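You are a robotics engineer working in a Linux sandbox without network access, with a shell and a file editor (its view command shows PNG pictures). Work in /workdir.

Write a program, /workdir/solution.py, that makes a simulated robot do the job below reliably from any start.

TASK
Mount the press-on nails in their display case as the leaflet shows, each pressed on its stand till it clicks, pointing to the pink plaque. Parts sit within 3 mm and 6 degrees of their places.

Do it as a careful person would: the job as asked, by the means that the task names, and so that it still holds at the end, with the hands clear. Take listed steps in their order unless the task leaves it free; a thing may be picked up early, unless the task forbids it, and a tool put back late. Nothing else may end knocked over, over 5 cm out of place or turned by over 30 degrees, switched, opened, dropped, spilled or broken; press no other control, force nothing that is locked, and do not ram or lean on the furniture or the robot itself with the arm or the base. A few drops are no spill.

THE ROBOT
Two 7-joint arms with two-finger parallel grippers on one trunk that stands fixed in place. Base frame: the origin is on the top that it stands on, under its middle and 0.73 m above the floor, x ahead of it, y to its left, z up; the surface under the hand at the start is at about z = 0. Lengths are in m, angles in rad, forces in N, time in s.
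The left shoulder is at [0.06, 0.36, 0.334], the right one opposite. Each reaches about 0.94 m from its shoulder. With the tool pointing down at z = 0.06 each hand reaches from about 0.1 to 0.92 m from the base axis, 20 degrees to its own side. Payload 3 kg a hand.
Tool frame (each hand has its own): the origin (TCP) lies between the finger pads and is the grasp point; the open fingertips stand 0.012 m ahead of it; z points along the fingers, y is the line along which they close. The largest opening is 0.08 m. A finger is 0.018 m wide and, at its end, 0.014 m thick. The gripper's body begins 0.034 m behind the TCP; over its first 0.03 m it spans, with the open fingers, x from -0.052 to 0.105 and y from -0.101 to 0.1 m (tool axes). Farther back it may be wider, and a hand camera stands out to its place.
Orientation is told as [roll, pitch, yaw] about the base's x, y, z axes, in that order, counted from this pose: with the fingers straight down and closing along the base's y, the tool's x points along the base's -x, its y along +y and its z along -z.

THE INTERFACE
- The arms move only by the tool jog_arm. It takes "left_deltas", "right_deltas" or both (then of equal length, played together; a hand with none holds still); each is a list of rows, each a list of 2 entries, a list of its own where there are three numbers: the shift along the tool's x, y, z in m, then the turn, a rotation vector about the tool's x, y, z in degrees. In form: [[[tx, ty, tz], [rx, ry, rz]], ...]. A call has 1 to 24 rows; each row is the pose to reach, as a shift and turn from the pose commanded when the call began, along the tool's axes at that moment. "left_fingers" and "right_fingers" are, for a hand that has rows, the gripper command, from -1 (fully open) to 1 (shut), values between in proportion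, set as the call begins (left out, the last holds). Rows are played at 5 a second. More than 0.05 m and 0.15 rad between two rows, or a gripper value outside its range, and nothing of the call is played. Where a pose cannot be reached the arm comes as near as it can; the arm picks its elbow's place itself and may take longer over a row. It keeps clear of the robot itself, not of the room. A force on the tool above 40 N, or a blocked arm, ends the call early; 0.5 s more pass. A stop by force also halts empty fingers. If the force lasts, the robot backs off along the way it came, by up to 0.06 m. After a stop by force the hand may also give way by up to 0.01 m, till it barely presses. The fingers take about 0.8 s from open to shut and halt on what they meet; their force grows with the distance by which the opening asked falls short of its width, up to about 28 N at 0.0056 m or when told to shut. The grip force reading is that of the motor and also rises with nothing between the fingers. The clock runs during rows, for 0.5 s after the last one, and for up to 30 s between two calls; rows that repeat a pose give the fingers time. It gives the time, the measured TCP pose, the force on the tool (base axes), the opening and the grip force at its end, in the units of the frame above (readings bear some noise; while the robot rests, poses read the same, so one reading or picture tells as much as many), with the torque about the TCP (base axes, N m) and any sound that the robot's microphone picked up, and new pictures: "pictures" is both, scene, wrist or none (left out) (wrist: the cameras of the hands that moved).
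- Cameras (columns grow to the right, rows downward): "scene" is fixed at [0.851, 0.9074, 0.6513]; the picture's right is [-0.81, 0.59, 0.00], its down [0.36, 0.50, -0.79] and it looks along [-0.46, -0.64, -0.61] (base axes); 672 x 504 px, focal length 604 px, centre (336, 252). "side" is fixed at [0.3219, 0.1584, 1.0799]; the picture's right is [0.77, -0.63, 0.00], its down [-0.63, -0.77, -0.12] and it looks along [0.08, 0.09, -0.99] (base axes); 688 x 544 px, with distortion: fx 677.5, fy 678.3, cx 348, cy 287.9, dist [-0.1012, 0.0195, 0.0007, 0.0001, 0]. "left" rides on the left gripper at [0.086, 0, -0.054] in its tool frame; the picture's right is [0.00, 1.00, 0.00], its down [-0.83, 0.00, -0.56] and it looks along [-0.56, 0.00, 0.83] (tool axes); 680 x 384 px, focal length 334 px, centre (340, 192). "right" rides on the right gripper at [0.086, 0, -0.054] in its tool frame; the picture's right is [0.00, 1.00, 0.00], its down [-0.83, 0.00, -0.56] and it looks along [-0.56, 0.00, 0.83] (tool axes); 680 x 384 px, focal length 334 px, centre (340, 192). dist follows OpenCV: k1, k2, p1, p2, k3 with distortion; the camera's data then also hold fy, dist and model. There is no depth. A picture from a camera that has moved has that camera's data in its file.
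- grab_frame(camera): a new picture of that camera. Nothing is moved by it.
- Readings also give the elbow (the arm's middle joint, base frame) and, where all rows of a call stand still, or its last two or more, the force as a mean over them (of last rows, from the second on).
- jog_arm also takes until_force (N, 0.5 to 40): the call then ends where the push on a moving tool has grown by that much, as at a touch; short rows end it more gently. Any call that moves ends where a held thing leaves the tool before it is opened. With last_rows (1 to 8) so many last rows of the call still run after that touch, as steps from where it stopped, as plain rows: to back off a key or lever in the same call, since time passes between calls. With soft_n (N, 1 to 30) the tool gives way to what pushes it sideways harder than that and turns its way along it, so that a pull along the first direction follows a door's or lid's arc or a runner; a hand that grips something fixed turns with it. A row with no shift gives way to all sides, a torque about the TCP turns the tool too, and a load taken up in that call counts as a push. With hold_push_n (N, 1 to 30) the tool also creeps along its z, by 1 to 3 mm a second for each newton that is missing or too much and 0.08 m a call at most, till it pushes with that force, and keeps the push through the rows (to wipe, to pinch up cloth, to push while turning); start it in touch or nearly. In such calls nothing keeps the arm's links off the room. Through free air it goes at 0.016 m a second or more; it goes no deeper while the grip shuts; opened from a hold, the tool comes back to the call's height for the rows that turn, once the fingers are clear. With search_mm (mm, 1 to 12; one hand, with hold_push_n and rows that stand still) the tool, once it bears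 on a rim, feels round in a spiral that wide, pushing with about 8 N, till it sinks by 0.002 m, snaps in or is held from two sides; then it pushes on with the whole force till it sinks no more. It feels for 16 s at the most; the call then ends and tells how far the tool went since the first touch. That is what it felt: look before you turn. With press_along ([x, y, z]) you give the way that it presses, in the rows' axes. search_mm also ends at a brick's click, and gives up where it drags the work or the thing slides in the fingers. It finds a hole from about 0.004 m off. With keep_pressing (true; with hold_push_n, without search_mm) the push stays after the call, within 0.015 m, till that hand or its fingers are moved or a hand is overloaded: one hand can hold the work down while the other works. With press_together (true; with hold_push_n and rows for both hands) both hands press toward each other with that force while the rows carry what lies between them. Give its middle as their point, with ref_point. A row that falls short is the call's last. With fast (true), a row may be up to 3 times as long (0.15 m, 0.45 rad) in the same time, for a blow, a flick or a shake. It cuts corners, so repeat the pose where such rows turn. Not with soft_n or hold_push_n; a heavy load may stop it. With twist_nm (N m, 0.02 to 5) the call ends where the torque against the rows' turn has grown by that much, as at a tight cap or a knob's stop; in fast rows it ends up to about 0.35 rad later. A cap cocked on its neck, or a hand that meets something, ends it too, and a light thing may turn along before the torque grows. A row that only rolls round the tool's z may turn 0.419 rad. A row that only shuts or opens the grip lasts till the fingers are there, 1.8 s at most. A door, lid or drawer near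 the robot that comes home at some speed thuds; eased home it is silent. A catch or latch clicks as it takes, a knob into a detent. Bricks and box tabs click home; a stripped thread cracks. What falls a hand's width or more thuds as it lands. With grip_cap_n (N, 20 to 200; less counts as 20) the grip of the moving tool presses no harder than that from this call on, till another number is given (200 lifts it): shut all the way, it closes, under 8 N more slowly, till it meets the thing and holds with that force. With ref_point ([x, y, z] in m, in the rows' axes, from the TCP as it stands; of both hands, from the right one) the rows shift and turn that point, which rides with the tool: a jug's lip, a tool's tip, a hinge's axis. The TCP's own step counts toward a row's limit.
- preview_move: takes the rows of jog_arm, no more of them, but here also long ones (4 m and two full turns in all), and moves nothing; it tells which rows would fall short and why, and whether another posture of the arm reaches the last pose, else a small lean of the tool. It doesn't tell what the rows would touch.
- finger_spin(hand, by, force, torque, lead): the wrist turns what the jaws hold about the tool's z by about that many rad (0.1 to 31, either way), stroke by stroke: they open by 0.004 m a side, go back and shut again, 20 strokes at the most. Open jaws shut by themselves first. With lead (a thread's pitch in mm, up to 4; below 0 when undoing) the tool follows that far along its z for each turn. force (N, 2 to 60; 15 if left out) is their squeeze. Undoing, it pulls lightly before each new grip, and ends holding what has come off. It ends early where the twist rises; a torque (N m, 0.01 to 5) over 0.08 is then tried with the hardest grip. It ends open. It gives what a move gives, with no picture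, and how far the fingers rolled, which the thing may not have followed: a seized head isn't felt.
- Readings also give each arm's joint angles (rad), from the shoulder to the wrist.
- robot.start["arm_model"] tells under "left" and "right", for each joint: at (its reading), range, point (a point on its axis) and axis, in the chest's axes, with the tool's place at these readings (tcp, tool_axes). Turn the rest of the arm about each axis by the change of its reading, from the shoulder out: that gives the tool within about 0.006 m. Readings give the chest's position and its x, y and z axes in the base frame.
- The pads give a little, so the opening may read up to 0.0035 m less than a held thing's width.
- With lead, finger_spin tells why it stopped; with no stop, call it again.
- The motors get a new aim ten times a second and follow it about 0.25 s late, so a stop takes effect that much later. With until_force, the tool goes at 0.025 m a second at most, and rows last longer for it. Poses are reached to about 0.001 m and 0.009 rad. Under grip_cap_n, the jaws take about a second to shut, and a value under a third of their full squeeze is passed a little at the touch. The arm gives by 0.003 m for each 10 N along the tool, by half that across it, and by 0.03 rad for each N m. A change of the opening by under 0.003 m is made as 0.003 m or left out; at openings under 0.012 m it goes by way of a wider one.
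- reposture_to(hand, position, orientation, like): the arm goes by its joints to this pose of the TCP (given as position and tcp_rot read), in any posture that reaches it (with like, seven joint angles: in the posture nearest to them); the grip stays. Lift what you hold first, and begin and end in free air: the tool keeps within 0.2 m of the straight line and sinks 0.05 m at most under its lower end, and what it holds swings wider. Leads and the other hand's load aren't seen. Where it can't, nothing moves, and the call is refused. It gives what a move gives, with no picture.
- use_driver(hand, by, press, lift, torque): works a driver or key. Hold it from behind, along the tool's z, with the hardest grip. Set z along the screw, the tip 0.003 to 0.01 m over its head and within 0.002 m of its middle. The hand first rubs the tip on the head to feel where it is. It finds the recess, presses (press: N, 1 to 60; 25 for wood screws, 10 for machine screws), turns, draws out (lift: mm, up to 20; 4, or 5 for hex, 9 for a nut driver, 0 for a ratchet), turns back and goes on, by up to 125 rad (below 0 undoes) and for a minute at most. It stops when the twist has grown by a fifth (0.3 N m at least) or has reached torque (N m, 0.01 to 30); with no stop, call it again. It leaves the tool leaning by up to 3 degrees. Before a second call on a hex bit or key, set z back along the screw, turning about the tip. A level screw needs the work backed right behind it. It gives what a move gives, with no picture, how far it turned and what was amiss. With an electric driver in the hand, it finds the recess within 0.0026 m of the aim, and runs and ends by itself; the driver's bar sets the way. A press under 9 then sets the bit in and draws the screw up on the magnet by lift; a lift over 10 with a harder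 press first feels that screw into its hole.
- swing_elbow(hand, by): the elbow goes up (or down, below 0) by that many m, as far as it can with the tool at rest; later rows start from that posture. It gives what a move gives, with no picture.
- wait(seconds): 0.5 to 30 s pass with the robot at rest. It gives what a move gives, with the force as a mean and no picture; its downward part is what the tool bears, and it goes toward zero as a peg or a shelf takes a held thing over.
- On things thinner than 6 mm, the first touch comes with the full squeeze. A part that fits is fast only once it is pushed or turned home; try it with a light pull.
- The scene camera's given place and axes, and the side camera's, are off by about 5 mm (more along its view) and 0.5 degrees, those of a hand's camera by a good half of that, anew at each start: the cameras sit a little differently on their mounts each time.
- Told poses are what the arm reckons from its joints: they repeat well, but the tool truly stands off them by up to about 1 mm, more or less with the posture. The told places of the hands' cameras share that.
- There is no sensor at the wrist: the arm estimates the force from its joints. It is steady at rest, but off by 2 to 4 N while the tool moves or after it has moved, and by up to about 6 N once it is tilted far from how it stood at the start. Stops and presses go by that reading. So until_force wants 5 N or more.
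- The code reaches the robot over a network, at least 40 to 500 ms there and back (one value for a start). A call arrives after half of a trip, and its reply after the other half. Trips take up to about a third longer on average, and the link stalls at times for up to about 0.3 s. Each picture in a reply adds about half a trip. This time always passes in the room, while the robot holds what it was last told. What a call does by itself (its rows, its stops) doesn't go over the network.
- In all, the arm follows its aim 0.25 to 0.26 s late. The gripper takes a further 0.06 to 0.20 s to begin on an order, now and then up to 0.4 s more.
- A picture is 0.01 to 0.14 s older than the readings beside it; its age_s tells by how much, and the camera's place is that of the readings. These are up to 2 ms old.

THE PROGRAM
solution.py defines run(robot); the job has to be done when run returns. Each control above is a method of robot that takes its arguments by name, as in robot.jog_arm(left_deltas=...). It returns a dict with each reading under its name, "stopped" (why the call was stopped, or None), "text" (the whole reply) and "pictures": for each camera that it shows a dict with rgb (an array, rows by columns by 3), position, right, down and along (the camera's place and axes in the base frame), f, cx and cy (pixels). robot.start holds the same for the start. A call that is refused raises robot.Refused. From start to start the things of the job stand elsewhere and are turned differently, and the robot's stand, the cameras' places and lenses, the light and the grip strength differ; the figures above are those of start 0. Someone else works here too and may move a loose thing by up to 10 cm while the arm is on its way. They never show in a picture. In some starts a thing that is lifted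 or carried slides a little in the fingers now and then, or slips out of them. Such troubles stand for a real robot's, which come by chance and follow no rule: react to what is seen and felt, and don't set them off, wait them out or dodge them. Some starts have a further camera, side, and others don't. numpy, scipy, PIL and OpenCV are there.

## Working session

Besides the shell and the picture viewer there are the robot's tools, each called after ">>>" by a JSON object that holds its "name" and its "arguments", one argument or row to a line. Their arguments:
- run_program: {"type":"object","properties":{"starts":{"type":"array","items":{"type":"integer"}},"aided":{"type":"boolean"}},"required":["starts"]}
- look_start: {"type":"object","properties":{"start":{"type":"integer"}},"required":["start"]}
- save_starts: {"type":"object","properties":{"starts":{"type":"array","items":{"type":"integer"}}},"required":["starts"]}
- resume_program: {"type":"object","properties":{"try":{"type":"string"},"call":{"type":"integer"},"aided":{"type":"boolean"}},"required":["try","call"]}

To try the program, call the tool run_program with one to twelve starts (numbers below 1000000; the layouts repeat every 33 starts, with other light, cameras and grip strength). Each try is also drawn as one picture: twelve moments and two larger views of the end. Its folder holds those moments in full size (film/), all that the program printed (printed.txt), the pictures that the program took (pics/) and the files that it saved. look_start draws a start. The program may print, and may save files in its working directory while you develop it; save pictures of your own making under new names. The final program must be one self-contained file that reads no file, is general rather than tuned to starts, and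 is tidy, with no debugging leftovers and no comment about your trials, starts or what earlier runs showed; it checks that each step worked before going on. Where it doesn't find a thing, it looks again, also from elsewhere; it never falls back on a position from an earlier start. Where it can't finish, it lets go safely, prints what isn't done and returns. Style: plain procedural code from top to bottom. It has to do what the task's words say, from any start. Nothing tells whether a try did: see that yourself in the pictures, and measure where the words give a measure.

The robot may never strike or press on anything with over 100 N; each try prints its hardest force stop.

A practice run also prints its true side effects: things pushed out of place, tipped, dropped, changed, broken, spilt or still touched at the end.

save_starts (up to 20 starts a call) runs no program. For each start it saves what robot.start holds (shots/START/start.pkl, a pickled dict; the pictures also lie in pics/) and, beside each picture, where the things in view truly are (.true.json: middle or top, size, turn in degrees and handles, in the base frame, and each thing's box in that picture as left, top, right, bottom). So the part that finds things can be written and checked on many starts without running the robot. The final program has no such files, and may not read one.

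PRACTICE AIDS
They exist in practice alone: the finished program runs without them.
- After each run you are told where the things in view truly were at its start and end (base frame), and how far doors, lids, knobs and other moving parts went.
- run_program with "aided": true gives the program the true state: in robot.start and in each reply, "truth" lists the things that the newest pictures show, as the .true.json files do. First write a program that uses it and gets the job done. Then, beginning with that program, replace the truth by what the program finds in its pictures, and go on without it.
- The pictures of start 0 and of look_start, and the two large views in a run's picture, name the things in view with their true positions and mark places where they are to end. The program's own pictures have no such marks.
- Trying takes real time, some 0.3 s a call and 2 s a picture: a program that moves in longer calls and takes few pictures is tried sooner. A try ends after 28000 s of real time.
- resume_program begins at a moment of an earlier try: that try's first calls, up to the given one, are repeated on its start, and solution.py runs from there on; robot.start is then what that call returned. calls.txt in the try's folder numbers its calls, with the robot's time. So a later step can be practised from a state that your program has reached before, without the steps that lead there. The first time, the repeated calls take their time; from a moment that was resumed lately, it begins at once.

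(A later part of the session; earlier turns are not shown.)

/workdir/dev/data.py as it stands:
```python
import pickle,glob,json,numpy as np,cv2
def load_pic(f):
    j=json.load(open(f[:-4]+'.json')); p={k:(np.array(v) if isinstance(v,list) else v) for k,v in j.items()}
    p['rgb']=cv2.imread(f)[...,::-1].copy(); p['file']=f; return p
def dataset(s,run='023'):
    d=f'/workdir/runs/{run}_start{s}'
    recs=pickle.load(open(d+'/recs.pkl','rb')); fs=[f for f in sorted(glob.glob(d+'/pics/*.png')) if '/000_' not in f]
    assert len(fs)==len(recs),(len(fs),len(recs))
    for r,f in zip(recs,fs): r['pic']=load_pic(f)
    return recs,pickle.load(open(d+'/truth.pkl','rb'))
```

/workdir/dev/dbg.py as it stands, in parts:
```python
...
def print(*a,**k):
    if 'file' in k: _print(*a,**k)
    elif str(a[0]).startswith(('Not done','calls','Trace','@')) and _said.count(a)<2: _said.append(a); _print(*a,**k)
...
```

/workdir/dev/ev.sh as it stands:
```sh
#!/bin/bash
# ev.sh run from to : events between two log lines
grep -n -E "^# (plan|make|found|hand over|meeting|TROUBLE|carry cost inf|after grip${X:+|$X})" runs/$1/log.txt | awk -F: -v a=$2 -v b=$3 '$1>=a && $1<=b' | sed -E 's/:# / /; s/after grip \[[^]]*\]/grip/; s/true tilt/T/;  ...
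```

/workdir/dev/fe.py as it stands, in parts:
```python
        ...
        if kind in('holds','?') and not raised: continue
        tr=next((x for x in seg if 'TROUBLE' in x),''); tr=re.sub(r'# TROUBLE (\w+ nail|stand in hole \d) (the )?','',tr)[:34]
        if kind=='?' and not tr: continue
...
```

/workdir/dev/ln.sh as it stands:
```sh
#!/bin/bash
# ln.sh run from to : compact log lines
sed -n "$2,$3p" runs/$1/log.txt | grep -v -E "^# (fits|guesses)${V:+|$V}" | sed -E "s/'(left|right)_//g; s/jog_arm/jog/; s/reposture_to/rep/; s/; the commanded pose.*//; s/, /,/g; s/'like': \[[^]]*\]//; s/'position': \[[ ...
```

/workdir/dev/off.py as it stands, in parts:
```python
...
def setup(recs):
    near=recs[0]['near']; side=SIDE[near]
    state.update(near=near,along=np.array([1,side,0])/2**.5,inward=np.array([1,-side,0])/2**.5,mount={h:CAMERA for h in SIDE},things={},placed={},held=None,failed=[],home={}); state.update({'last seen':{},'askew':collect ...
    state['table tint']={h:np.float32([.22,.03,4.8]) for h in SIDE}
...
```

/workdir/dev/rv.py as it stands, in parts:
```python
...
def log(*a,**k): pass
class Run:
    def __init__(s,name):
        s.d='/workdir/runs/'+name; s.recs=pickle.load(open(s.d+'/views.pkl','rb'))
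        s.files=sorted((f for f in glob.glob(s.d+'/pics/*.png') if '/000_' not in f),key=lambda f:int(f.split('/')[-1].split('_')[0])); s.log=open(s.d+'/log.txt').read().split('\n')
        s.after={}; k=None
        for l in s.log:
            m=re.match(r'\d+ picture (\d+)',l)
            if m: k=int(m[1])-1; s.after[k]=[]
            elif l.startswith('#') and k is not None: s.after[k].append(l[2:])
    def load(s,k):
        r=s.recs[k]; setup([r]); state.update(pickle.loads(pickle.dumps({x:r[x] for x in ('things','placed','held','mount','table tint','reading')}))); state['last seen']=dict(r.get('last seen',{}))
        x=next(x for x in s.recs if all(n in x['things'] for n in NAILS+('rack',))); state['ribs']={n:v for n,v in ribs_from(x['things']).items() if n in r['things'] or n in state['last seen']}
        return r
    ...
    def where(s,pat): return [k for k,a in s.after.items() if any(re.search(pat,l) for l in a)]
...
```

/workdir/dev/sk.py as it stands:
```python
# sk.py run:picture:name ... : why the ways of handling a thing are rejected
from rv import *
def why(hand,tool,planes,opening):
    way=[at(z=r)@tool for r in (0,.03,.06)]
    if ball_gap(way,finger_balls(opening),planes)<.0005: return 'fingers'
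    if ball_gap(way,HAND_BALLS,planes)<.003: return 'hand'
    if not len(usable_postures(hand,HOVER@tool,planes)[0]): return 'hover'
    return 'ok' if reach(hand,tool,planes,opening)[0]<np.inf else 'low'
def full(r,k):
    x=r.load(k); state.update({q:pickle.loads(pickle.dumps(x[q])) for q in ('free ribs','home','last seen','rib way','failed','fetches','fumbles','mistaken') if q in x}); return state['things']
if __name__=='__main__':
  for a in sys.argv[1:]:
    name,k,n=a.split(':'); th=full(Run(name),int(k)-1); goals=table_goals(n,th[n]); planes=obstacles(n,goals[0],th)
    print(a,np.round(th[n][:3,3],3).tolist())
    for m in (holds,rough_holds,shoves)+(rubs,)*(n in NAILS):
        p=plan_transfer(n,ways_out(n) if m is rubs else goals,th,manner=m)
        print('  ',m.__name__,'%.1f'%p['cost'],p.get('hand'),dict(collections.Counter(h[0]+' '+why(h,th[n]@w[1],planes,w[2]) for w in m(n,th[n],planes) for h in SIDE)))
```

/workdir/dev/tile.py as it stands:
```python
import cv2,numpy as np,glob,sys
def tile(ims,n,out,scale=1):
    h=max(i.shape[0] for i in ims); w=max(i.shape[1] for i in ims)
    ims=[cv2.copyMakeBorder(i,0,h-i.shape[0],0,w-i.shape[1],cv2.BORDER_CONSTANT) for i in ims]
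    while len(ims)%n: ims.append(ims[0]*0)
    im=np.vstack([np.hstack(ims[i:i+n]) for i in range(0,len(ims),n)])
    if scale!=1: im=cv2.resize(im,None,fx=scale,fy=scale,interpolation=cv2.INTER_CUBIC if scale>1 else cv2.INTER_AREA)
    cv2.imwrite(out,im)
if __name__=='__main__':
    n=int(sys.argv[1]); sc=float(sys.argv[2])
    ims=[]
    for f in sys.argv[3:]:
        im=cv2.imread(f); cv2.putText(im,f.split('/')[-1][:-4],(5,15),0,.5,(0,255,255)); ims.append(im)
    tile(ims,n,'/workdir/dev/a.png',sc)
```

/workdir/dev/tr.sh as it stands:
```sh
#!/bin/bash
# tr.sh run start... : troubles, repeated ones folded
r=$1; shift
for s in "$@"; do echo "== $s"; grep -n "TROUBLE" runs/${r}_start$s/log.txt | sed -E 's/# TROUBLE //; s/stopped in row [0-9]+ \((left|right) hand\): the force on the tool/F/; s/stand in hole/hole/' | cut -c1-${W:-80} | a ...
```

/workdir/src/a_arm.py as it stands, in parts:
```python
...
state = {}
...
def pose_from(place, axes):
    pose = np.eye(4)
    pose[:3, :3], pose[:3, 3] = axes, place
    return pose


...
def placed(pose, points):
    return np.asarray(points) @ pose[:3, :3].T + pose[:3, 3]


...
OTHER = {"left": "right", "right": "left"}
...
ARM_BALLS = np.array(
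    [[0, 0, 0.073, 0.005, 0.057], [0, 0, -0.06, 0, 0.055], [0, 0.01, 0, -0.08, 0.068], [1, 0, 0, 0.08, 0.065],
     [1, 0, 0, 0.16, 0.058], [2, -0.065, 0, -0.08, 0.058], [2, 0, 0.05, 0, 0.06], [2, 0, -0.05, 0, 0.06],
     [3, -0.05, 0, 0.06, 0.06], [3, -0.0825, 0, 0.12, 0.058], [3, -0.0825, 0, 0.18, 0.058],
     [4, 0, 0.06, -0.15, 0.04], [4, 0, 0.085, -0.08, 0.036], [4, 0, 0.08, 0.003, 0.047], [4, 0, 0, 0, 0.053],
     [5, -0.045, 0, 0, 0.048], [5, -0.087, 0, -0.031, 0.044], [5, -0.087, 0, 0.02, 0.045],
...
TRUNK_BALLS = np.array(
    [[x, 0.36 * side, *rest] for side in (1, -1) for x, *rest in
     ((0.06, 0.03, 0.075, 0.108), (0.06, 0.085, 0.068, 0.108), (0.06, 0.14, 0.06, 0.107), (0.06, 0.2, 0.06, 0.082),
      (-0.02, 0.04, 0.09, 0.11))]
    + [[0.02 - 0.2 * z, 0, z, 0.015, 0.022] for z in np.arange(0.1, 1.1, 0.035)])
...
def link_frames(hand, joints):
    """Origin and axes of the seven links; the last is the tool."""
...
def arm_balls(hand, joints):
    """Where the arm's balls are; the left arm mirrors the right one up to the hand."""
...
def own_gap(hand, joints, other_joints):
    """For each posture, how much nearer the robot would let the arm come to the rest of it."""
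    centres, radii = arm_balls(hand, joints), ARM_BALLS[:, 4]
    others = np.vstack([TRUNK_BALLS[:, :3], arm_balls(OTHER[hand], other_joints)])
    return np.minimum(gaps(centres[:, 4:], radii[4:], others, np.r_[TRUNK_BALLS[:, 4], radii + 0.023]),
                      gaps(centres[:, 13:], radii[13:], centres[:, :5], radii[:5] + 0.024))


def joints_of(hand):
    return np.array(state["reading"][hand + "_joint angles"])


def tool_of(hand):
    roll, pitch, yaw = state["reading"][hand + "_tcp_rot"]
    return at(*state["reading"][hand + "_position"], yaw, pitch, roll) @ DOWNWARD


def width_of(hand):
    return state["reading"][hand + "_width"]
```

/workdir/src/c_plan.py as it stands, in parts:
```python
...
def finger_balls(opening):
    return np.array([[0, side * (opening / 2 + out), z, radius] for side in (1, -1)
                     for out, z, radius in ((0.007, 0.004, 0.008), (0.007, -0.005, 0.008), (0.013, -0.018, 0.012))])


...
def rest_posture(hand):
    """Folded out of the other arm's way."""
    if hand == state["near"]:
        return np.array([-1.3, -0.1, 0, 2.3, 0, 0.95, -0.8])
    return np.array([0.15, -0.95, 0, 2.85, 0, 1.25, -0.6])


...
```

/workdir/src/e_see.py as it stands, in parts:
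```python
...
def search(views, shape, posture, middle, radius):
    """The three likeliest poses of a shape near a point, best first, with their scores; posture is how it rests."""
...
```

```bash
cd /workdir && cat src/f_find.py
```

```text
# ---------------------------------------------------------------- finding things

CLOSE_FIT = (10, 6, 4, 3, 2, 2, 2)


def look(hand):
    return make_view(act("grab_frame", camera=hand)["pictures"][hand], hand)


def view_from(hand, target, distance, leans=(0.59, 0.4, 0.2), yaws=np.arange(0, 6.2, math.pi / 6)):
    """Look at a point from the handiest posture; gives a list with that view, or an empty one."""
    held = state["held"]
    planes, options = solids(without(state["things"], held and held["name"])), []
    for yaw in yaws:
        for rank, lean in enumerate(leans):
            tool = at(*target, yaw, lean) @ DOWNWARD @ at(*-placed(CAMERA, (0, 0, distance)))
            if ball_gap([tool], carried_balls(hand), planes) > 0.02:
                options += [(cost + 0.4 * rank + 0.15 * np.linalg.norm(joints - joints_of(hand)), joints)
                            for joints, cost in zip(*usable_postures(hand, tool, planes))]
    if not options:
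        return []
    travel(hand, min(options, key=lambda option: option[0])[1])
    return [look(hand)]


def learn_camera(hand):
    """Look at the fingers at several openings, over the table."""
    for along in (0.65, 0.4, 0.15):
        if hand in state["calibrated"] or state["held"]:
            return
        views = view_from(hand, room_point(along * (1 if hand == state["near"] else 0.6), 0.05), 0.44)
        for opening in (0.012, 0.03):
            set_fingers(hand, opening)
            views.append(look(hand))
        state["mount"][hand] = CAMERA
        if calibrate(hand, views) > 0.4:
            state["calibrated"].add(hand)
        set_fingers(hand, 0.08)


def looking_hand():
    """The hand to look with, its camera ready."""
    hand = state["held"]["hand"] if state["held"] else state["near"]
    learn_camera(hand)
    if not state["held"] and width_of(hand) < 0.07:
        set_fingers(hand, 0.08)
    return hand


def looks_of(name):
    """A thing's shape as it shows close up: the cover's rim, a stand down to its hole, the base with what is in it."""
    if name == "cover":
        return COVER_RIM
    if name in STANDS and name in state["placed"]:
        return [part("gold", rings((0.011, 0.0075)))] + shape_of(name)[1:]
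    if name != "base":
        return shape_of(name)
    inside = without(state["placed"], "cover")
    holes = [hole for index, hole in enumerate(shape_of(name)[3:]) if stand_in(index) is None]
    return shape_of(name)[:3] + holes + [part(tint, placed(place, points)) for other, place in inside.items()
                                         for tint, points, _ in looks_of(other)]


def stand_in(index):
    """The stand that is seated in a hole."""
    return next((name for name, place in state["placed"].items() if name in STANDS and apart(place, seat(index)) < 0.01), None)


def note(name, pose):
    """Take down where a thing is; what is set in the base goes with it."""
    state["things"][name] = pose
    if name == "base":
        state["things"].update({other: pose @ place for other, place in state["placed"].items()})


def play_of(name, pose, shift):
    """How far a resting thing may be from where it is thought to be, as shifts and turns in its own axes."""
    if name in STANDS:
        return [shift, shift, 0.0005, 0, 0, 0] if is_upright(pose) else [0.001, shift, shift, 40 * shift, 0.05, 0]
    if name in NAILS:
        return [shift, shift, 0.0005, 0.003, 0.003, 30 * shift]
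    return [shift, shift, 0.0005, 0.002, 0.002, 5 * shift]


def rivals(name, pose):
    """The poses for which this one is easily taken."""
    if name in NAILS and not is_perched(pose):
        return turned(pose, 2) + turned(pose @ at(pitch=math.pi), 2)
    if name in STANDS and not is_upright(pose) and pose[2, 3] > 0.023:
        return [pose, at(z=-0.004) @ pose @ at(pitch=-0.35)]
    return turned(pose, 2 if name in ("leaflet", *NAILS) else 1)


def guesses(name, views, middle, radius):
    """The likely poses of a thing near a point, in all the ways in which it may rest."""
    things, fell = state["things"], name in state["last seen"]
    shape = shape_of(name) + COVER_RIM if name == "cover" else looks_of(name)
    rests = [at(z=ON_RIB if name in NAILS else 0)]
    if name in NAILS and fell:
        rests += [at(z=0.003), at(z=0.071)]
    if name in STANDS and fell:
        rests += [LYING, at(z=0.016) @ LYING]
    found = [(score, pose, rest) for rest in rests for pose, score in search(views, shape, rest, middle, radius)]
    log("guesses", name, ["%.2f" % entry[0] for entry in found])
    ground = solids({other: things[other] for other in ("leaflet", "base", "rack", "cover") if other in things})
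    poses = [things["base"] @ place_of(name)] if name in NAILS and fell and "base" in things else []
    for score, pose, rest in found:
        if score > max(0.18, 0.7 * max(entry[0] for entry in found)):
            if is_on_rib(pose) and (not fell or "rack" in things and apart(pose, things["rack"]) < 0.085):
                poses.append(pose)
            if fell and name in NAILS + STANDS:
                floor = floor_under(placed(pose, (0, 0, 0.015 * (name in STANDS))) + (0, 0, 0.04), ground)
                poses.append(at(z=floor + (0.003 if name in NAILS else 0 if is_upright(pose) else LYING[2, 3]) - pose[2, 3]) @ pose)
            elif name not in NAILS:
                poses += turned(pose, 2 if name == "base" else 1)
    return poses


def uncluttered(name, views):
    """The views without the things that could be taken for this one or that hide it."""
    others = ["leaflet"] + (["base"] if name == "cover" else [*STANDS] if name in STANDS else [])
    others += [other for other in NAILS + STANDS if is_held(other)]
    views = hiding(views, *(other for other in others if other != name))
    for view, rib in itertools.product(views, free_ribs() if name == "white" and "rack" in state["things"] else ()):
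        blank_out(view, placed(state["things"]["rack"] @ rib, RIB * (0.6, 0.9, 1)))
    return views


def shows_pattern(name, view, pose):
    """Only a nail's top side has a pattern; the green one's is a thin stripe, which from afar merely makes it paler."""
    middle = [[x * width_across(name) * np.interp(y, (-0.012, -0.004), (0.05, 0.25)), y, 0.002]
              for y in np.linspace(-0.012, 0.01, 23) for x in np.linspace(-1, 1, 7)]
    greenness = np.log((view["rgb"][..., 1] + 4) / (view["rgb"][..., 0] + 4))
    plain = np.maximum(greenness, view["tints"]["table"]) if name == "green" else view["tints"][shape_of(name)[0][0]]
    return np.percentile(sample(plain, project(view, placed(pose, middle))[None]), 8) < 0.25


def mistakes(name, pose):
    """How often a thing was thought to be at this place and wasn't."""
    return min(2, sum(other == name and apart(pose, place) < 0.012 for other, place in state["mistaken"]))


def doubt(name):
    """A thing doesn't seem to be where it was thought to be."""
    if name in NAILS and is_on_rib(state["things"][name]):
        forget("rack")
    elif has_fallen(name):
        state["mistaken"].append((name, state["things"][name]))
    forget(name)


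def best_fit(name, views, shape, poses, shift, reaches):
    """Fit a thing from several poses and their rivals; gives the best agreement and its pose."""
    fits = [fit(views, shape, guess, play_of(name, guess, shift), reaches) for pose in poses for guess in rivals(name, pose)]
    log("fits", name, ["%.2f" % agreement(views, shape, pose) for pose in fits])
    fits = sorted(((agreement(views, shape, pose) - 0.1 * mistakes(name, pose), pose) for pose in fits), key=lambda entry: -entry[0])
    if not fits:
        return 0, None
    share, best = fits[0]
    if name in NAILS and not is_perched(best):
        face_up = all(shows_pattern(name, view, best) for view in views)
        best = next((pose for _, pose in fits if (pose[2, 2] > 0) == face_up and apart(pose, best) < 0.01), best)
    return share, best


def find(name, views, middle, radius):
    """Look for a thing near a point in views from above."""
    things, views = state["things"], uncluttered(name, views)
    if name in STANDS and name not in state["last seen"]:
        views = hiding(views, "rack")
    least = 0.35 if name == "white" and name in state["last seen"] else 0.2
    shift, reaches = (0.03, (60, 40, 40, 25, 25, 12, 8, 5, 3)) if name == "leaflet" else (0.006, (12, 8, 5, 3, 3))
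    share, pose = best_fit(name, views, looks_of(name), guesses(name, views, middle, radius), shift, reaches)
    if share > least:
        before = state["last seen"].get(name, pose)
        if name in ("rack", "cover"):
            pose = min(turned(pose, 2), key=lambda same: difference(same, before))
        elif name in NAILS and name not in state["ribs"]:
            state["ribs"][name] = min(RIBS, key=lambda rib: apart(things["rack"] @ rib, pose))
        note(name, pose)
        things.update({nail: pose @ inverse(before) @ things[nail] for nail in riders(name)})
        state["home"][name] = pose @ inverse(before) @ state["home"].get(name, before)
        log("found", name, error=(name, pose))


def missing():
    return [name for name in ("leaflet", "base", "rack", "cover", *STANDS, *NAILS) if name not in state["things"]]


def survey(hand, offset):
    """Look over the whole table for the things whose places aren't known."""
    things, views = state["things"], []
    for along, inward in ((0.68, -0.07), (0.68, 0.18), (0.4, 0.18), (0.12, 0.18), (0.12, -0.07), (0.4, -0.07)):
        views += view_from(hand, room_point(along + offset[0], inward + offset[1]), 0.44)
    if "leaflet" not in things:
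        facing = math.atan2(state["inward"][1], state["inward"][0]) + np.array([0, -0.3, 0.3])
        views += view_from(hand, room_point(0.45 + offset[0], 0.42, 0.1), 0.5, (0, -0.2, 0.2), facing)
    for name in missing():
        if name == "leaflet":
            find(name, views, room_point(0.45, 0.45), 0.25)
        elif name not in NAILS or name in state["last seen"]:
            find(name, views, room_point(0.42, 0.08), 0.56)
        elif "rack" in things:
            find(name, views, things["rack"][:3, 3], 0.09)


def find_nearby(name):
    """Look for a thing round the place where it was last seen."""
    middle = state["last seen"][name][:3, 3] * (1, 1, 0)
    views = views_round(middle, 0.3)
    if views:
        find(name, views, middle, 0.2)


def find_missing():
    """Look for what isn't known, at last everywhere and from other sides; a small thing that has strayed gets a second look."""
    things, lost = state["things"], [name for name in missing() if name in state["last seen"]]
    for name in lost:
        find_nearby(name)
    for offset in ((0, 0), (0.1, -0.07), (-0.1, 0.05)):
        if missing():
            survey(looking_hand(), offset)
    for name in lost:
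        if name in things and has_fallen(name) and apart(things[name], state["last seen"][name]) > 0.06:
            state["last seen"][name] = things.pop(name)
            find_nearby(name)
            if name not in things:
                state["mistaken"].append((name, state["last seen"][name]))
    if missing():
        raise Trouble("can't find the " + ", ".join(missing()))


def confirm(name, views):
    """Fit a thing anew to one close view or two; raises Trouble if it isn't there."""
    if not views:
        raise Trouble(f"there is no way to look at the {name}")
    views, guess, shape = uncluttered(name, views), state["things"][name], looks_of(name)
    shift, reaches = 0.004 / len(views), (20, 12, 8, 5, 3, 3, 2, 2, 2)[2 * len(views) - 2:]
    share, pose = best_fit(name, views, shape, [guess], shift, reaches)
    if name == "base" and len(views) == 1:
        rival_share, rival = best_fit(name, views, shape, [guess @ at(PITCH), guess @ at(-PITCH)], shift, reaches)
        pose = rival if rival_share > share + 0.12 else pose
    share = agreement(views[-1:], shape[2:] if name == "cover" and len(views) > 1 else shape, pose)
    log("confirm", name, "agreement %.2f" % share, "moved", between(guess, pose), error=(name, pose))
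    hard_to_see = name in state["last seen"] or is_held("cover") or "cover" in state["placed"]
    if share < (0.28 if not hard_to_see else 0.11 if name == "base" else 0.15):
        doubt(name)
        raise Trouble(f"the {name} isn't where it was")
    note(name, pose)
    return pose


def sits_askew(name, view, guess, level_share):
    """Whether the held nail fits the picture better when it is tilted about its edges."""
    edge = at(0, 0.002, -0.003)
    shape = [part(tint, placed(inverse(edge), points)) for tint, points, _ in shape_of(name)]
    fits = [fit([view], shape, guess @ edge @ at(pitch=pitch, roll=roll), [0.0003, 0.001, 0.001, 0.15, 0.15, 0.05], CLOSE_FIT)
            for pitch, roll in ((0, 0), (0.3, 0), (-0.3, 0), (0, 0.3), (0, -0.3))]
    shares = [agreement([view], shape, pose) for pose in fits]
    tilt = np.linalg.norm(between(guess, fits[np.argmax(shares)])[3:5])
    log("askew?", "%.2f tilt %.2f width change %.2f" % (max(shares), tilt, 1000 * (view["width"] - state["held"]["width"])))
    return max(shares) > max(level_share + 0.04, 0.38) and tilt > 0.2


def check_hold(view):
    """See how the held thing sits between the fingers, where it may have slid or swung unless it is held by its ends."""
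    held, view = state["held"], dict(view, open=view["open nearby"])
    name, guess = held["name"], view["tool"] @ inverse(held["as taken"])
    if by_ends(name, held["hold"]):
        return
    play = ([0.0003, 0.0002, 0.003, 0.005, 0.005, 0] if name in STANDS else
            [0.003, 0.0003, 0.003, 0.002, 0.05, 0.005] if name == "cover" else [0.0003, 0.0008, 0.002, 0.02, 0.01, 0.05])
    fits = [fit([view], looks_of(name), at(z=-sunk) @ guess, play, CLOSE_FIT) for sunk in (0, 0.005, 0.01, 0.015)]
    shares = [agreement([view], looks_of(name), pose) for pose in fits]
    pose = fits[np.argmax(shares - 0.03 * np.arange(4))]
    log("in hand", name, "agreement %.2f %.2f" % (shares[0], max(shares[1:])), "moved", between(guess, pose), error=(name, pose))
    changed = abs(view["width"] - held["width"]) > 0.00045 or max(shares) < 0.12 and name != "white" and not is_perched(held["rest"])
    if name in NAILS and state["askew"][name] < 2 and (sits_askew(name, view, guess, max(shares)) or changed):
        state["askew"][name] += 1
        held["tries"] = 0
        raise Trouble(f"the {name} nail sits askew in the fingers")
    if max(shares) > 0.25 and (name == "cover" or pose[2, 3] < guess[2, 3] + 0.0012):
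        held["hold"] = inverse(pose) @ view["tool"]
        state["things"][name] = pose
    elif name == "cover":
        raise Trouble("the cover has shifted in the fingers")


def views_round(point, distance):
    """Two views of a point from above, from different sides."""
    hand = looking_hand()
    return [view for side in (1, -1) for view in view_from(hand, point + side * 0.2 * distance * state["along"], distance)]


def views_across(point, distance):
    """Slanting views of a point over the base from its front and its back, in which the nails stand out against the table."""
    hand, yaw = looking_hand(), yaw_of(state["things"]["base"])
    views = [view for side in (1, -1) for view in
             view_from(hand, point, distance, (-0.2, 0, 0.2), yaw + side * math.pi / 2 + np.array([0, 0.4, -0.4, 0.8, -0.8]))]
    return views or views_round(point, distance)


def fit_placed(name, views):
    """How clearly the pictures show a part near where it was set, its pose, and whether that is its place."""
    expected, shape = state["things"][name], shape_of(name) if name == "cover" else looks_of(name)
    spin = 0.3 if name in NAILS else 0 if name in STANDS else 0.1
    pose = fit(views, shape, expected, [0.003, 0.003, 0.0003, 0.005, 0.005, spin], CLOSE_FIT)
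    share, off = agreement(views, shape, pose), between(expected, pose)
    log("placed", name, "agreement %.2f" % share, off, error=(name, expected))
    straight = abs(off[5]) < min(0.1, 0.05 + 0.015 * state["turns"][name] + (name not in state["clicked"]))
    return share, pose, share > (0.1 if name == "cover" else 0.22) and np.linalg.norm(off[:2]) < 0.003 and straight


def check_placed(name, views):
    """Make sure that a part sits in its place; in case of doubt, look again from close by."""
    first = fit_placed(name, views)
    if first[2]:
        return
    views = (views_across if name in NAILS else views_round)(state["things"][name][:3, 3], 0.2)
    confirm("base", views)
    second = fit_placed(name, views)
    if not second[2]:
        forget(name)
        share, pose, _ = max(first, second, key=lambda found: found[0])
        if share > (0.22 if name in state["clicked"] else 0.28 if name in NAILS else 0.4):
            note(name, pose)
        raise Trouble(f"the {name} isn't in its place")


def inspect_base():
    """Make sure that everything that was set in the base is still there."""
    views = views_round(placed(state["things"]["base"], (0, 0, 0.03)), 0.26)
    confirm("base", views)
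    for index, nail in enumerate(NAILS):
        if stand_in(index):
            check_placed(nail if nail in state["placed"] else stand_in(index), views)
    state["inspected"] = True
```

```bash
cd /workdir && for f in $(grep -l "base isn't where it was" runs/0[2-5]*/log.txt); do echo "$f $(grep -n -B1 "base isn't where it was" $f | grep -E "confirm|TROUBLE" | sed -E 's/.*\| err/err/; s/ mm.*//; s/# TROUBLE//; s/the base isn.*//' | head -4 | tr '\n' ' ')"; done | cut -c6-170 | sed 's#/log.txt##' | head -40
```

```text
025_start11 err -0.4 -0.6 6.3 yaw 0 tilt 0 true tilt 0 302: cover  
025_start13 err -0.2 0.4 6.9 yaw 0 tilt 0 true tilt 0 479: cover  
025_start29 err -0.6 0.1 5.9 yaw -0 tilt 0 true tilt 0 433: cover  
025_start32 err -0.6 0.2 6.8 yaw -1 tilt 0 true tilt 0 417: cover  
030_start11 err 0.3 -0.1 5.9 yaw -0 tilt 0 true tilt 0 571: cover  
030_start13 err -0.1 -0.9 5.5 yaw -0 tilt 0 true tilt 0 726: cover  
030_start29 err 0.9 -0.1 6.0 yaw 0 tilt 0 true tilt 0 640: cover  
038_start9 err -0.8 -1.4 6.5 yaw -0 tilt 0 true tilt 0 1231: cover  err -0.7 -1.5 7.0 yaw -0 tilt 0 true tilt 0 1245: cover  
039_start26 err 20.6 -24.0 6.8 yaw -0 tilt 0 true tilt 0 96: stand in hole 1  err -1.1 -0.6 6.0 yaw 0 tilt 0 true tilt 0 168: stand in hole 1  
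040_start1018 err -0.6 -0.3 6.8 yaw -0 tilt 0 true tilt 0 1237: cover  
040_start994 err 0.9 -0.5 7.0 yaw -0 tilt 0 true tilt 0 1283: cover  
048_start460 err -0.9 0.1 6.7 yaw 0 tilt 0 true tilt 0 204: stand in hole 1  
048_start462 err -0.1 0.2 6.0 yaw -1 tilt 0 true tilt 0 200: stand in hole 1  
048_start464 err -47.8 -44.3 6.1 yaw 1 tilt 0 true tilt 0 90: stand in hole 1  
048_start467 err 0.2 -0.8 5.9 yaw -0 tilt 0 true tilt 0 2465: cover  
049_start477 err 9.1 68.5 7.6 yaw -0 tilt 0 true tilt 0 98: stand in hole 1  
049_start482 err -0.0 -0.3 6.5 yaw 0 tilt 0 true tilt 0 148: stand in hole 1  err 0.4 -0.2 6.8 yaw -0 tilt 0 true tilt 0 163: stand in hole 1  
050_start488 err 21.0 -22.1 7.0 yaw 1 tilt 0 true tilt 0 97: stand in hole 1  
050_start490 err 69.9 44.9 6.8 yaw 1 tilt 0 true tilt 0 92: stand in hole 1  
051_start498 err 49.2 -87.0 6.4 yaw -0 tilt 0 true tilt 0 81: stand in hole 1  
```

```bash
cd /workdir && grep -H "base awkwardness\|base then" runs/0{39,4[089],5[01]}_*/log.txt | sed -E 's#runs/##; s#/log.txt:\# base##' | awk '{n=$1; sub(/.*start/,"",n); if($2=="awkwardness") a=$3; else if ($3>30) print n%33, $1, a, $3}' | sort -n | tr '\n' ';'; echo; cat dev/off.py | head -40
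```

```text
0 048_start462 92.7 34.8;0 050_start495 90.8 32.5;3 048_start465 157.0 56.4;3 051_start498 148.6 80.4;3 051_start498 153.5 55.8;4 040_start994 75.9 34.1;4 048_start466 111.8 52.7;4 048_start466 115.3 52.7;4 051_start499 100.1 53.8;4 051_start499 117.0 53.9;20 049_start482 63.3 30.5;21 049_start483 91.6 34.0;23 050_start485 83.7 32.7;26 050_start488 74.4 39.5;26 050_start488 77.2 40.6;31 050_start493 90.8 30.5;
# offline harness: program pieces + dataset views
import sys,glob,pickle,re,ast,time; sys.path.insert(0,'/workdir/dev')
for f in sorted(glob.glob('/workdir/src/*.py')): exec(compile(open(f).read(),f,'exec'))
def log(*a,**k): pass
from data import *
from tile import tile
np.set_printoptions(suppress=True,linewidth=200,precision=2)
TRUE={'nail display base':'base','clear cover':'cover','leaflet':'leaflet','nail drying block':'rack'}
def true_things(T):
    out={}; k=0
    for t in T:
        n=TRUE.get(t['name']) or (t['name'].split()[0] if 'tip' in t['name'] else None)
        if t['name']=='nail stand': n='stand %d'%k; k+=1
        if n: out[n]=at(*t['centre'][:2],t['centre'][2] if n in NAILS else t['foot_top_z'][0],math.radians(t['yaw']))
    return out
REST={True:[-1.3,-.1,0,2.3,0,.95,-.8],False:[.15,-.95,0,2.85,0,1.25,-.6]}
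def setup(recs):
    near=recs[0]['near']; side=SIDE[near]
    state.update(near=near,along=np.array([1,side,0])/2**.5,inward=np.array([1,-side,0])/2**.5,mount={h:CAMERA for h in SIDE},things={},placed={},held=None,failed=[],home={}); state.update({'last seen':{},'askew':collections.Counter(),'fetches':collections.Counter(),'setbacks':0,'mistaken':[],'fumbles':collections.Counter(),'turns':collections.Counter(),'ribs':{},'clicked':set(),'base arranged':False,'rng':np.random.default_rng(0)})
    state['table tint']={h:np.float32([.22,.03,4.8]) for h in SIDE}
def view_of(r):
    h=r['hand']; tool=pose_from(*r['pose']) if isinstance(r['pose'],tuple) else r['pose']
    state['reading']={h+'_position':tool[:3,3],h+'_tcp_rot':Rotation.from_matrix((tool@DOWNWARD)[:3,:3]).as_euler('xyz'),h+'_width':r['width'],OTHER[h]+'_joint angles':REST[OTHER[h]==state['near']]}
    v=make_view(r['pic'],h); v['tag']=r['tag']; v['hand']=h; return v
COL=dict(table=(200,170,255),white=(255,255,255),dark=(40,40,40),plaque=(255,0,255),cover=(150,150,100),gold=(0,200,255),wood=(20,70,140),red=(0,0,255),blue=(255,0,0),green=(0,160,0),purple=(160,0,130))
def tint_pic(v): return (sum(v['tints'][k][...,None]*np.float32(c) for k,c in COL.items())*(.5+.5*v['open'][...,None])).astype('uint8')
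def draw(v,items,box=None,z=1,gam=.7):
    im=(255*(v['rgb'][...,::-1]/255)**gam).astype('uint8')
    if box is None: box=(0,0,680,384)
    x0,y0,w,h=[int(b) for b in box]; im=cv2.copyMakeBorder(im,200,200,200,200,0)[y0+200:y0+200+h,x0+200:x0+200+w]
    im=cv2.resize(im,None,fx=z,fy=z,interpolation=cv2.INTER_CUBIC)
    for shape,pose,*c in items:
        own,_,_=outline(v,shape,pose)
        for p in project(v,placed(pose,own)): cv2.circle(im,tuple(np.int32(((p-(x0,y0)+.5)*z-.5)*16)),int(8*z**.5),c[0] if c else (0,255,0),-1,cv2.LINE_AA,4)
    return im
def around(v,pose,w,h=None):
    h=h or w; c=project(v,pose[:3,3]).clip((-100+w/2,-100+h/2),(780-w/2,484-h/2)); return (c[0]-w/2,c[1]-h/2,w,h)
def prepared(s,keep=lambda r:True,run='023'):
    recs,T=dataset(s,run); setup(recs)
    for h in SIDE:
```

```bash
cd /workdir && W=70 M=700 dev/tr.sh 051 496 497 499 500 501 502 503 504 505 506 507 | head -40
```

```text
== 496
228:hole 4 the stand 1 slipped out of the fingers | 580:white nail the white nail sits askew in the fingers | 583:white nail the white slipped out of the fingers | 671:white nail the fingers didn't get the white | 787:white nail the right hand fell short: out of reach 
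== 497
160:hole 2 the stand 1 slipped out of the fingers | 367:hole 4 the stand 0 slipped out of the fingers | 677:blue nail the blue isn't in its place | 831:purple nail the purple nail sits askew in the fingers | 878:purple nail the cover slipped out of the fingers | 992:purple nail the purple isn't in its place 
== 499
718:white nail the right hand fell short: out of reach x6 | 905:white nail the white nail sits askew in the fingers  x2
== 500
570:purple nail the purple nail sits askew in the fingers | 697:green nail the green nail sits askew in the fingers 
== 501
562:white nail the white isn't in its place 
== 502
== 503
263:hole 5 the cover isn't where it was 
== 504
293:red nail the left hand fell short: out of reach 
== 505
== 506
== 507
506:white nail the white isn't in its place 
```

```bash
cd /workdir && W=175 dev/ln.sh 051_start497 858 892; echo ------; X="carry" W=130 dev/ev.sh 051_start499 690 1000 50
```

```text
# placed white 0.70 [0.4 -0.3 0.1 0.0 -0.0 1.5] | err -0.7 -1.2 -0.8 yaw -1 tilt 0 T 0
# placed stand 0 0.85 [-0.2 -0.3 0.0 -0.0 0.0 0.0] | err -0.9 -0.1 0.5 yaw 0 tilt 0 T 0
# placed stand 4 0.81 [-0.3 0.3 -0.0 0.1 0.0 -0.0] | err -0.3 -0.4 0.7 yaw 0 tilt 0 T 0
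# make way purple 5.2 cover
# plan cover right cost 0.2 lean -0.00
470 rep r {} [0.4102,-0.0565,0.1454] [0.0,0.002,-0.063] F [0.0,-1.1,-0.7] w 0.0795
471 jog r {(2,[[0.0,0.0,0.0]),fingers': -0.9} [0.4099,-0.0565,0.1454] [0.0,0.0,-0.061] F [0.0,-1.1,-0.7] w 0.0756
472 picture 111 right
# confirm cover 0.75 moved [-0.2 -0.1 -0.1 0.0 0.0 0.0] | err -0.8 -0.1 -0.4 yaw -180 tilt 0 T 0
473 jog r {(5,[[0.0002,-0.0001,0.0551]),uf: 12} [0.4104,-0.0565,0.0907] [-0.002,0.0,-0.061] F [1.0,-1.9,-0.1] w 0.0756
474 picture 112 right
# confirm cover 0.83 moved [0.1 -0.3 0.2 0.0 -0.0 -0.0] | err -0.7 -0.4 -0.2 yaw -180 tilt 0 T 0
475 jog r {(8,[[-0.0001,-0.0003,0.0348]),uf: 12} [0.4103,-0.0567,0.0555] [-0.002,0.0,-0.061] F [1.5,-1.3,-0.5] w 0.0756
# before grip [0.0 0.3 -0.3 -0.1 -0.0 0.2]
476 jog r {(2,[[0.0,0.0,0.0]),fingers': 1.0} [0.4102,-0.0569,0.0555] [0.0,0.0,-0.061] F [1.8,-1.4,-0.7] w 0.0541
# after grip [-0.1 0.5 -0.3 -0.0 -0.0 0.2] 0.0541 asked 0 holds
477 jog r {(4,[[-0.0,0.0,-0.012])} [0.4101,-0.0567,0.0679] [0.0,0.0,-0.061] F [1.7,-1.1,-2.6] w 0.0541
478 jog r {(5,[[-0.0,0.0,-0.078])} [0.4104,-0.0565,0.1343] [-0.004,-0.003,-0.061] F [0.9,0.1,-2.2] w 0.0 ['stopped in row 4 (right hand): the held thing left the tool
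# TROUBLE purple nail the cover slipped out of the fingers
479 jog r {(2,[[0.0,0.0,0.0]),fingers': -1.0} [0.4103,-0.0565,0.1339] [-0.005,-0.003,-0.061] F [0.6,-0.2,-2.1] w 0.0799
480 rep r {} [0.4872,-0.1194,0.2075] [0.002,0.588,-0.52] F [0.1,-0.8,-0.9] w 0.0799
481 picture 113 right
482 rep r {} [0.4076,-0.0139,0.2071] [-0.005,0.588,0.0] F [1.0,-0.6,0.0] w 0.0799
483 picture 114 right
# found cover | err -0.2 -0.0 -0.3 yaw 180 tilt 0 T 0
484 rep r {} [0.3196,-0.2276,0.1962] [0.002,0.59,0.524] F [0.4,0.6,-0.5] w 0.0799
485 picture 115 right
486 rep r {} [0.2309,-0.1396,0.1962] [0.002,0.593,1.049] F [0.1,-1.1,0.6] w 0.0799
487 picture 116 right
# confirm base 0.83 moved [0.1 -0.0 0.1 0.0 -0.0 -0.1] | err -0.7 -0.7 5.8 yaw -0 tilt 0 T 0
------
693 make way white 5.7 -> 5.7 None
694 plan white right cost 5.7 lean -0.00
709 grip 0.0275 asked 0.0256 holds
713 carry cost 5.0
718 TROUBLE white nail the right hand fell short: out of reach
719 carry cost 11.0
723 TROUBLE white nail the right hand fell short: out of reach
724 carry cost 17.0
727 TROUBLE white nail the right hand fell short: out of reach
728 carry cost 0.0
746 found white | err 0.4 -0.0 0.1 yaw 1 tilt 0 T 1
758 make way white 9.0 -> 7.0 cover
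759 plan cover left cost 0.1 lean -0.00
772 grip 0.054 asked 0 holds
775 carry cost 0.1
790 found cover | err 0.1 0.8 0.3 yaw -180 tilt 0 T 0
802 make way white 6.0 -> 6.0 None
803 plan white right cost 6.0 lean -0.00
818 grip 0.0275 asked 0.0256 holds
822 carry cost 5.3
830 TROUBLE white nail the right hand fell short: out of reach
831 carry cost 11.3
834 TROUBLE white nail the right hand fell short: out of reach
835 carry cost 17.3
838 TROUBLE white nail the right hand fell short: out of reach
839 carry cost 0.0
859 found white | err 0.5 0.7 0.0 yaw 1 tilt 0 T 1
871 make way white 6.6 -> 6.6 None
872 plan white right cost 6.6 lean -0.15
888 grip 0.0144 asked 0.0091 holds
892 carry cost 1.1
905 TROUBLE white nail the white nail sits askew in the fingers
907 carry cost 0.0
925 found white | err 0.6 -0.4 -0.0 yaw 2 tilt 0 T 1
937 make way white 6.7 -> 6.7 None
938 plan white right cost 6.7 lean -0.15
954 grip 0.0142 asked 0.0091 holds
958 carry cost 1.1
964 TROUBLE white nail the white nail sits askew in the fingers
965 carry cost 0.0
983 found white | err 0.7 0.6 -0.0 yaw -0 tilt 0 T 1
995 make way white 6.6 -> 6.6 None
996 plan white right cost 6.6 lean -0.15
```

```bash
cd /workdir && sed -n 713,727p runs/051_start499/log.txt | grep -v "^# fits" | cut -c1-520; sed -n 285,293p runs/051_start504/log.txt | grep -v "^# fits" | cut -c1-520 | tail -4
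```

```text
# carry cost 5.0
391 reposture_to r {'position': [0.385, 0.081, 0.118], 'like': [0.62, 0.345, 0.297, 2.27, -0.107, 0.492, -2.351]} -> 792.6 [0.3851, 0.0804, 0.1175] [-0.072, 0.007, -2.943] F [-0.7, -0.3, 1.4] w 0.0275 [0.586, 0.349, 0.328, 2.271, -0.126, 0.49, -2.339] []
392 reposture_to r {'position': [0.347, 0.293, 0.152], 'like': [0.444, 1.181, 1.204, 1.372, -1.216, 1.432, 0.744]} -> 797.6 [0.3465, 0.2931, 0.1519] [-0.159, 0.01, 0.96] F [-0.6, 1.3, 0.0] w 0.0275 [0.466, 1.134, 1.141, 1.374, -1.15, 1.391, 0.73] []
393 reposture_to {'position': [0.28, 0.346, 0.158], 'like': [0.539, 1.311, 1.325, 1.265, -1.245, 1.424, 1.032]} REFUSED it found no way there; nothing moved
394 jog_arm r {'right_deltas': (6, [[-0.0046, 0.0832, -0.0197], [-9.1494, 0.6767, 14.0347]])} -> 799.5 [0.2928, 0.3358, 0.1577] [-0.028, -0.005, 0.762] F [0.3, 1.0, 0.9] w 0.0275 [0.557, 1.169, 1.148, 1.302, -1.075, 1.328, 0.944] ['right hand out of reach, approached as far as the arm can: row 5 (row 5: the arm would meet the other arm; short by 0.016 m and 0.052 rad)']
# TROUBLE white nail the right hand fell short: out of reach
# carry cost 11.0
395 reposture_to r {'position': [0.38, 0.335, 0.112], 'like': [0.543, 1.261, 1.092, 1.202, -1.255, 1.255, 0.903]} -> 800.8 [0.381, 0.335, 0.1118] [-0.093, -0.126, 0.751] F [-0.4, 0.1, 0.2] w 0.0275 [0.539, 1.271, 1.105, 1.197, -1.264, 1.264, 0.899] []
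396 reposture_to {'position': [0.28, 0.346, 0.158], 'like': [0.539, 1.311, 1.325, 1.265, -1.245, 1.424, 1.032]} REFUSED it found no way there; nothing moved
397 jog_arm r {'right_deltas': (7, [[0.0601, 0.0709, -0.0614], [-5.159, 7.534, 1.5161]])} -> 803.0 [0.2951, 0.3442, 0.1515] [-0.014, -0.023, 0.718] F [-0.1, 0.4, 0.5] w 0.0275 [0.55, 1.246, 1.22, 1.267, -1.173, 1.354, 1.002] ['right hand out of reach, approached as far as the arm can: row 6 (row 6: the arm would meet the other arm; short by 0.017 m and 0.017 rad)']
# TROUBLE white nail the right hand fell short: out of reach
# carry cost 17.0
398 reposture_to {'position': [0.28, 0.346, 0.158], 'like': [0.539, 1.311, 1.325, 1.265, -1.245, 1.424, 1.032]} REFUSED it found no way there; nothing moved
399 jog_arm r {'right_deltas': (2, [[0.0104, 0.0114, -0.0073], [-0.7925, 1.3781, 0.1593]])} -> 804.1 [0.2953, 0.3442, 0.1514] [-0.014, -0.023, 0.718] F [0.2, 0.7, 0.3] w 0.0275 [0.55, 1.246, 1.22, 1.267, -1.173, 1.354, 1.002] ['right hand out of reach, approached as far as the arm can: row 1 (row 1: the arm would meet the other arm; short by 0.017 m and 0.035 rad)']
# TROUBLE white nail the right hand fell short: out of reach
142 picture 40 left
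# confirm red agreement 0.72 moved [0.2 -0.1 -0.1 mm 0.0 -0.0 0.4 deg] | err -1.2 -0.6 0.2 yaw 0 tilt 0 true tilt 0
143 jog_arm l {'left_deltas': (7, [[0.0059, 0.0002, 0.0193], [-0.1173, 0.0063, -0.3649]]), 'until_force': 12} -> 260.5 [0.5045, -0.3219, 0.0461] [0.0, -0.3, -2.312] F [-1.0, 1.6, 0.8] w 0.0261 [0.885, 1.454, 0.173, 0.459, 0.134, 1.185, -1.459] ['left hand out of reach, approached as far as the arm can: row 3 (row 3: the arm is stretched; short by 0.005 m and 0.0 rad)']
# TROUBLE red nail the left hand fell short: out of reach
```

```bash
cd /workdir/dev && cat > /tmp/t1.py <<'E'
import sys; sys.path.insert(0,'/workdir/dev')
from sk import *
r=Run('051_start499'); k=[k for k in r.where('in hand white')][0]; full(r,k-1)
print(state['near'], joints_of('left'), rest_posture('left'), tool_of('left')[:3,3], tool_of('left')[:3,2], width_of('left'))
for q in ([0.539, 1.311, 1.325, 1.265, -1.245, 1.424, 1.032],[0.55, 1.246, 1.22, 1.267, -1.173, 1.354, 1.002],[0.557, 1.169, 1.148, 1.302, -1.075, 1.328, 0.944]):
    q=np.array([q]); print('own',own_gap('right',q,rest_posture('left')), end=' ')
    c=arm_balls('right',q)[0]; o=arm_balls('left',rest_posture('left'))
    d=np.linalg.norm(c[:,None]-o,axis=-1)-ARM_BALLS[:,4,None]-ARM_BALLS[:,4]; print('%.4f'%d.min(),np.unravel_index(d.argmin(),d.shape),end=' ')
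    f=finger_balls(width_of('left')); p=placed(pose_from(*link_frames('left',rest_posture('left'))[6]),f[:,:3])
    d=np.linalg.norm(c[:,None]-p,axis=-1)-ARM_BALLS[:,4,None]-f[:,3]; print('fingers %.4f'%d.min(),np.unravel_index(d.argmin(),d.shape))
print({n:np.round(p[:3,3],3).tolist() for n,p in state['things'].items() if n in ('base','rack','leaflet','cover')})
E
python3 /tmp/t1.py; cd /workdir; grep -h -o "the arm would meet [a-z' ]*\|the arm is stretched\|joint [0-9] [a-z ]*" runs/0{4[89],5[01]}_*/log.txt | sort | uniq -c; grep -c "would meet the other arm" runs/0{4[89],5[01]}_*/log.txt | grep -v ":0"
```

```text
left [-1.22 -0.1  -0.08  2.3  -0.01  0.95 -0.8 ] [-1.3  -0.1   0.    2.3   0.    0.95 -0.8 ] [0.19 0.84 0.29] [-0.   -0.01 -1.  ] 0.0799
own [0.] 0.0242 (np.int64(13), np.int64(0)) fingers 0.3566 (np.int64(27), np.int64(5))
own [0.01] 0.0287 (np.int64(13), np.int64(0)) fingers 0.3611 (np.int64(27), np.int64(5))
own [0.01] 0.0299 (np.int64(13), np.int64(0)) fingers 0.3689 (np.int64(27), np.int64(5))
{'leaflet': [0.695, 0.1, 0.0], 'base': [0.281, 0.344, 0.0], 'rack': [0.128, 0.143, -0.0], 'cover': [0.523, 0.283, 0.0]}
      3 the arm is stretched
      8 the arm would meet the other arm
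     12 the arm would meet the robot's body
runs/050_start487/log.txt:1
runs/050_start488/log.txt:1
runs/051_start499/log.txt:6
```

```bash
cd /workdir/dev && cat > /tmp/t2.py <<'E'
import sys; sys.path.insert(0,'/workdir/dev')
from sk import *
for d in sorted(glob.glob('/workdir/runs/0[345]*')):
    if not os.path.exists(d+'/log.txt') or not os.path.exists(d+'/views.pkl'): continue
    L=[l for l in open(d+'/log.txt') if 'would meet' in l and 'jog_arm' in l]
    if not L or int(os.path.basename(d)[:3])<38: continue
    recs=pickle.load(open(d+'/views.pkl','rb')); setup(recs); seen=set()
    for l in L:
        hand='left' if ' jog_arm l' in l else 'right'
        m=re.search(r' w [0-9.]+ (\[[^]]*\])',l); q=np.array([eval(m[1])])
        c=arm_balls(hand,q)[0]; R=ARM_BALLS[:,4]
        o=np.vstack([TRUNK_BALLS[:,:3],arm_balls(OTHER[hand],rest_posture(OTHER[hand]))]); ro=np.r_[TRUNK_BALLS[:,4],R+.023]
        D=np.linalg.norm(c[4:,None]-o,axis=-1)-R[4:,None]-ro; i,j=np.unravel_index(D.argmin(),D.shape)
        S=np.linalg.norm(c[13:,None]-c[:5],axis=-1)-R[13:,None]-R[:5]-.024; a,b=np.unravel_index(S.argmin(),S.shape)
        what=re.search('would meet ([a-z\' ]*)',l)[1]
        key=(what,i,j)
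        if key in seen: continue
        seen.add(key)
        print(os.path.basename(d),hand[0],what[4:],'%.4f'%D.min(),i+4,('T%d'%j if j<len(TRUNK_BALLS) else 'A%d'%(j-len(TRUNK_BALLS))),'self %.3f'%S.min())
E
python3 /tmp/t2.py | head -50
```

```text
038_start15 l other arm 0.0059 13 A0 self 0.392
038_start2 r other arm -0.0083 16 A28 self 0.340
038_start4 l robot's body 0.0100 14 T19 self 0.141
038_start8 r robot's body 0.0303 22 T7 self 0.027
038_start9 l other arm 0.0079 13 A0 self 0.395
039_start16 l other arm 0.0025 20 T7 self 0.391
039_start16 r robot's body -0.0047 22 T7 self 0.056
039_start18 r robot's body 0.0279 22 T7 self 0.027
039_start23 r robot's body -0.0113 28 T2 self 0.382
039_start26 l other arm 0.0040 13 A0 self 0.400
039_start27 l robot's body -0.0008 28 T2 self 0.001
040_start1010 r other arm 0.0141 13 A0 self 0.390
040_start1013 r robot's body -0.0085 28 T2 self 0.379
040_start1016 r robot's body 0.0312 22 T7 self 0.029
040_start1016 l other arm 0.0033 13 A0 self 0.412
040_start1016 l other arm 0.0035 23 A0 self 0.383
040_start994 r robot's body -0.0008 28 T2 self 0.212
040_start994 r robot's body -0.0036 34 T2 self 0.235
040_start994 r other arm 0.0066 13 A0 self 0.401
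044_start334 r other arm 0.0081 13 A0 self 0.413
044_start334 r other arm -0.0018 16 A0 self 0.326
044_start356 l other arm 0.0026 13 A0 self 0.402
044_start356 l other arm 0.0065 23 A0 self 0.379
045_start363 r robot's body 0.0410 22 T15 self 0.130
045_start367 r other arm 0.0084 13 A0 self 0.400
045_start383 r other arm 0.0139 13 A0 self 0.389
045_start391 r other arm 0.0141 23 A0 self 0.351
047_start430 r robot's body 0.0012 16 T12 self 0.169
048_start460 l robot's body 0.0025 28 T7 self 0.334
048_start467 r robot's body 0.0002 34 T2 self 0.294
048_start467 r robot's body 0.0021 28 T2 self 0.292
048_start470 l robot's body 0.0046 16 T11 self 0.169
049_start478 l robot's body 0.0080 22 T7 self 0.406
049_start480 r robot's body 0.0293 22 T7 self 0.023
049_start481 r robot's body 0.0967 4 T8 self 0.029
050_start487 r other arm 0.0133 23 A0 self 0.391
050_start488 l other arm 0.0025 13 A0 self 0.399
050_start489 r robot's body 0.0021 16 T12 self 0.166
051_start499 r other arm 0.0069 13 A0 self 0.399
```

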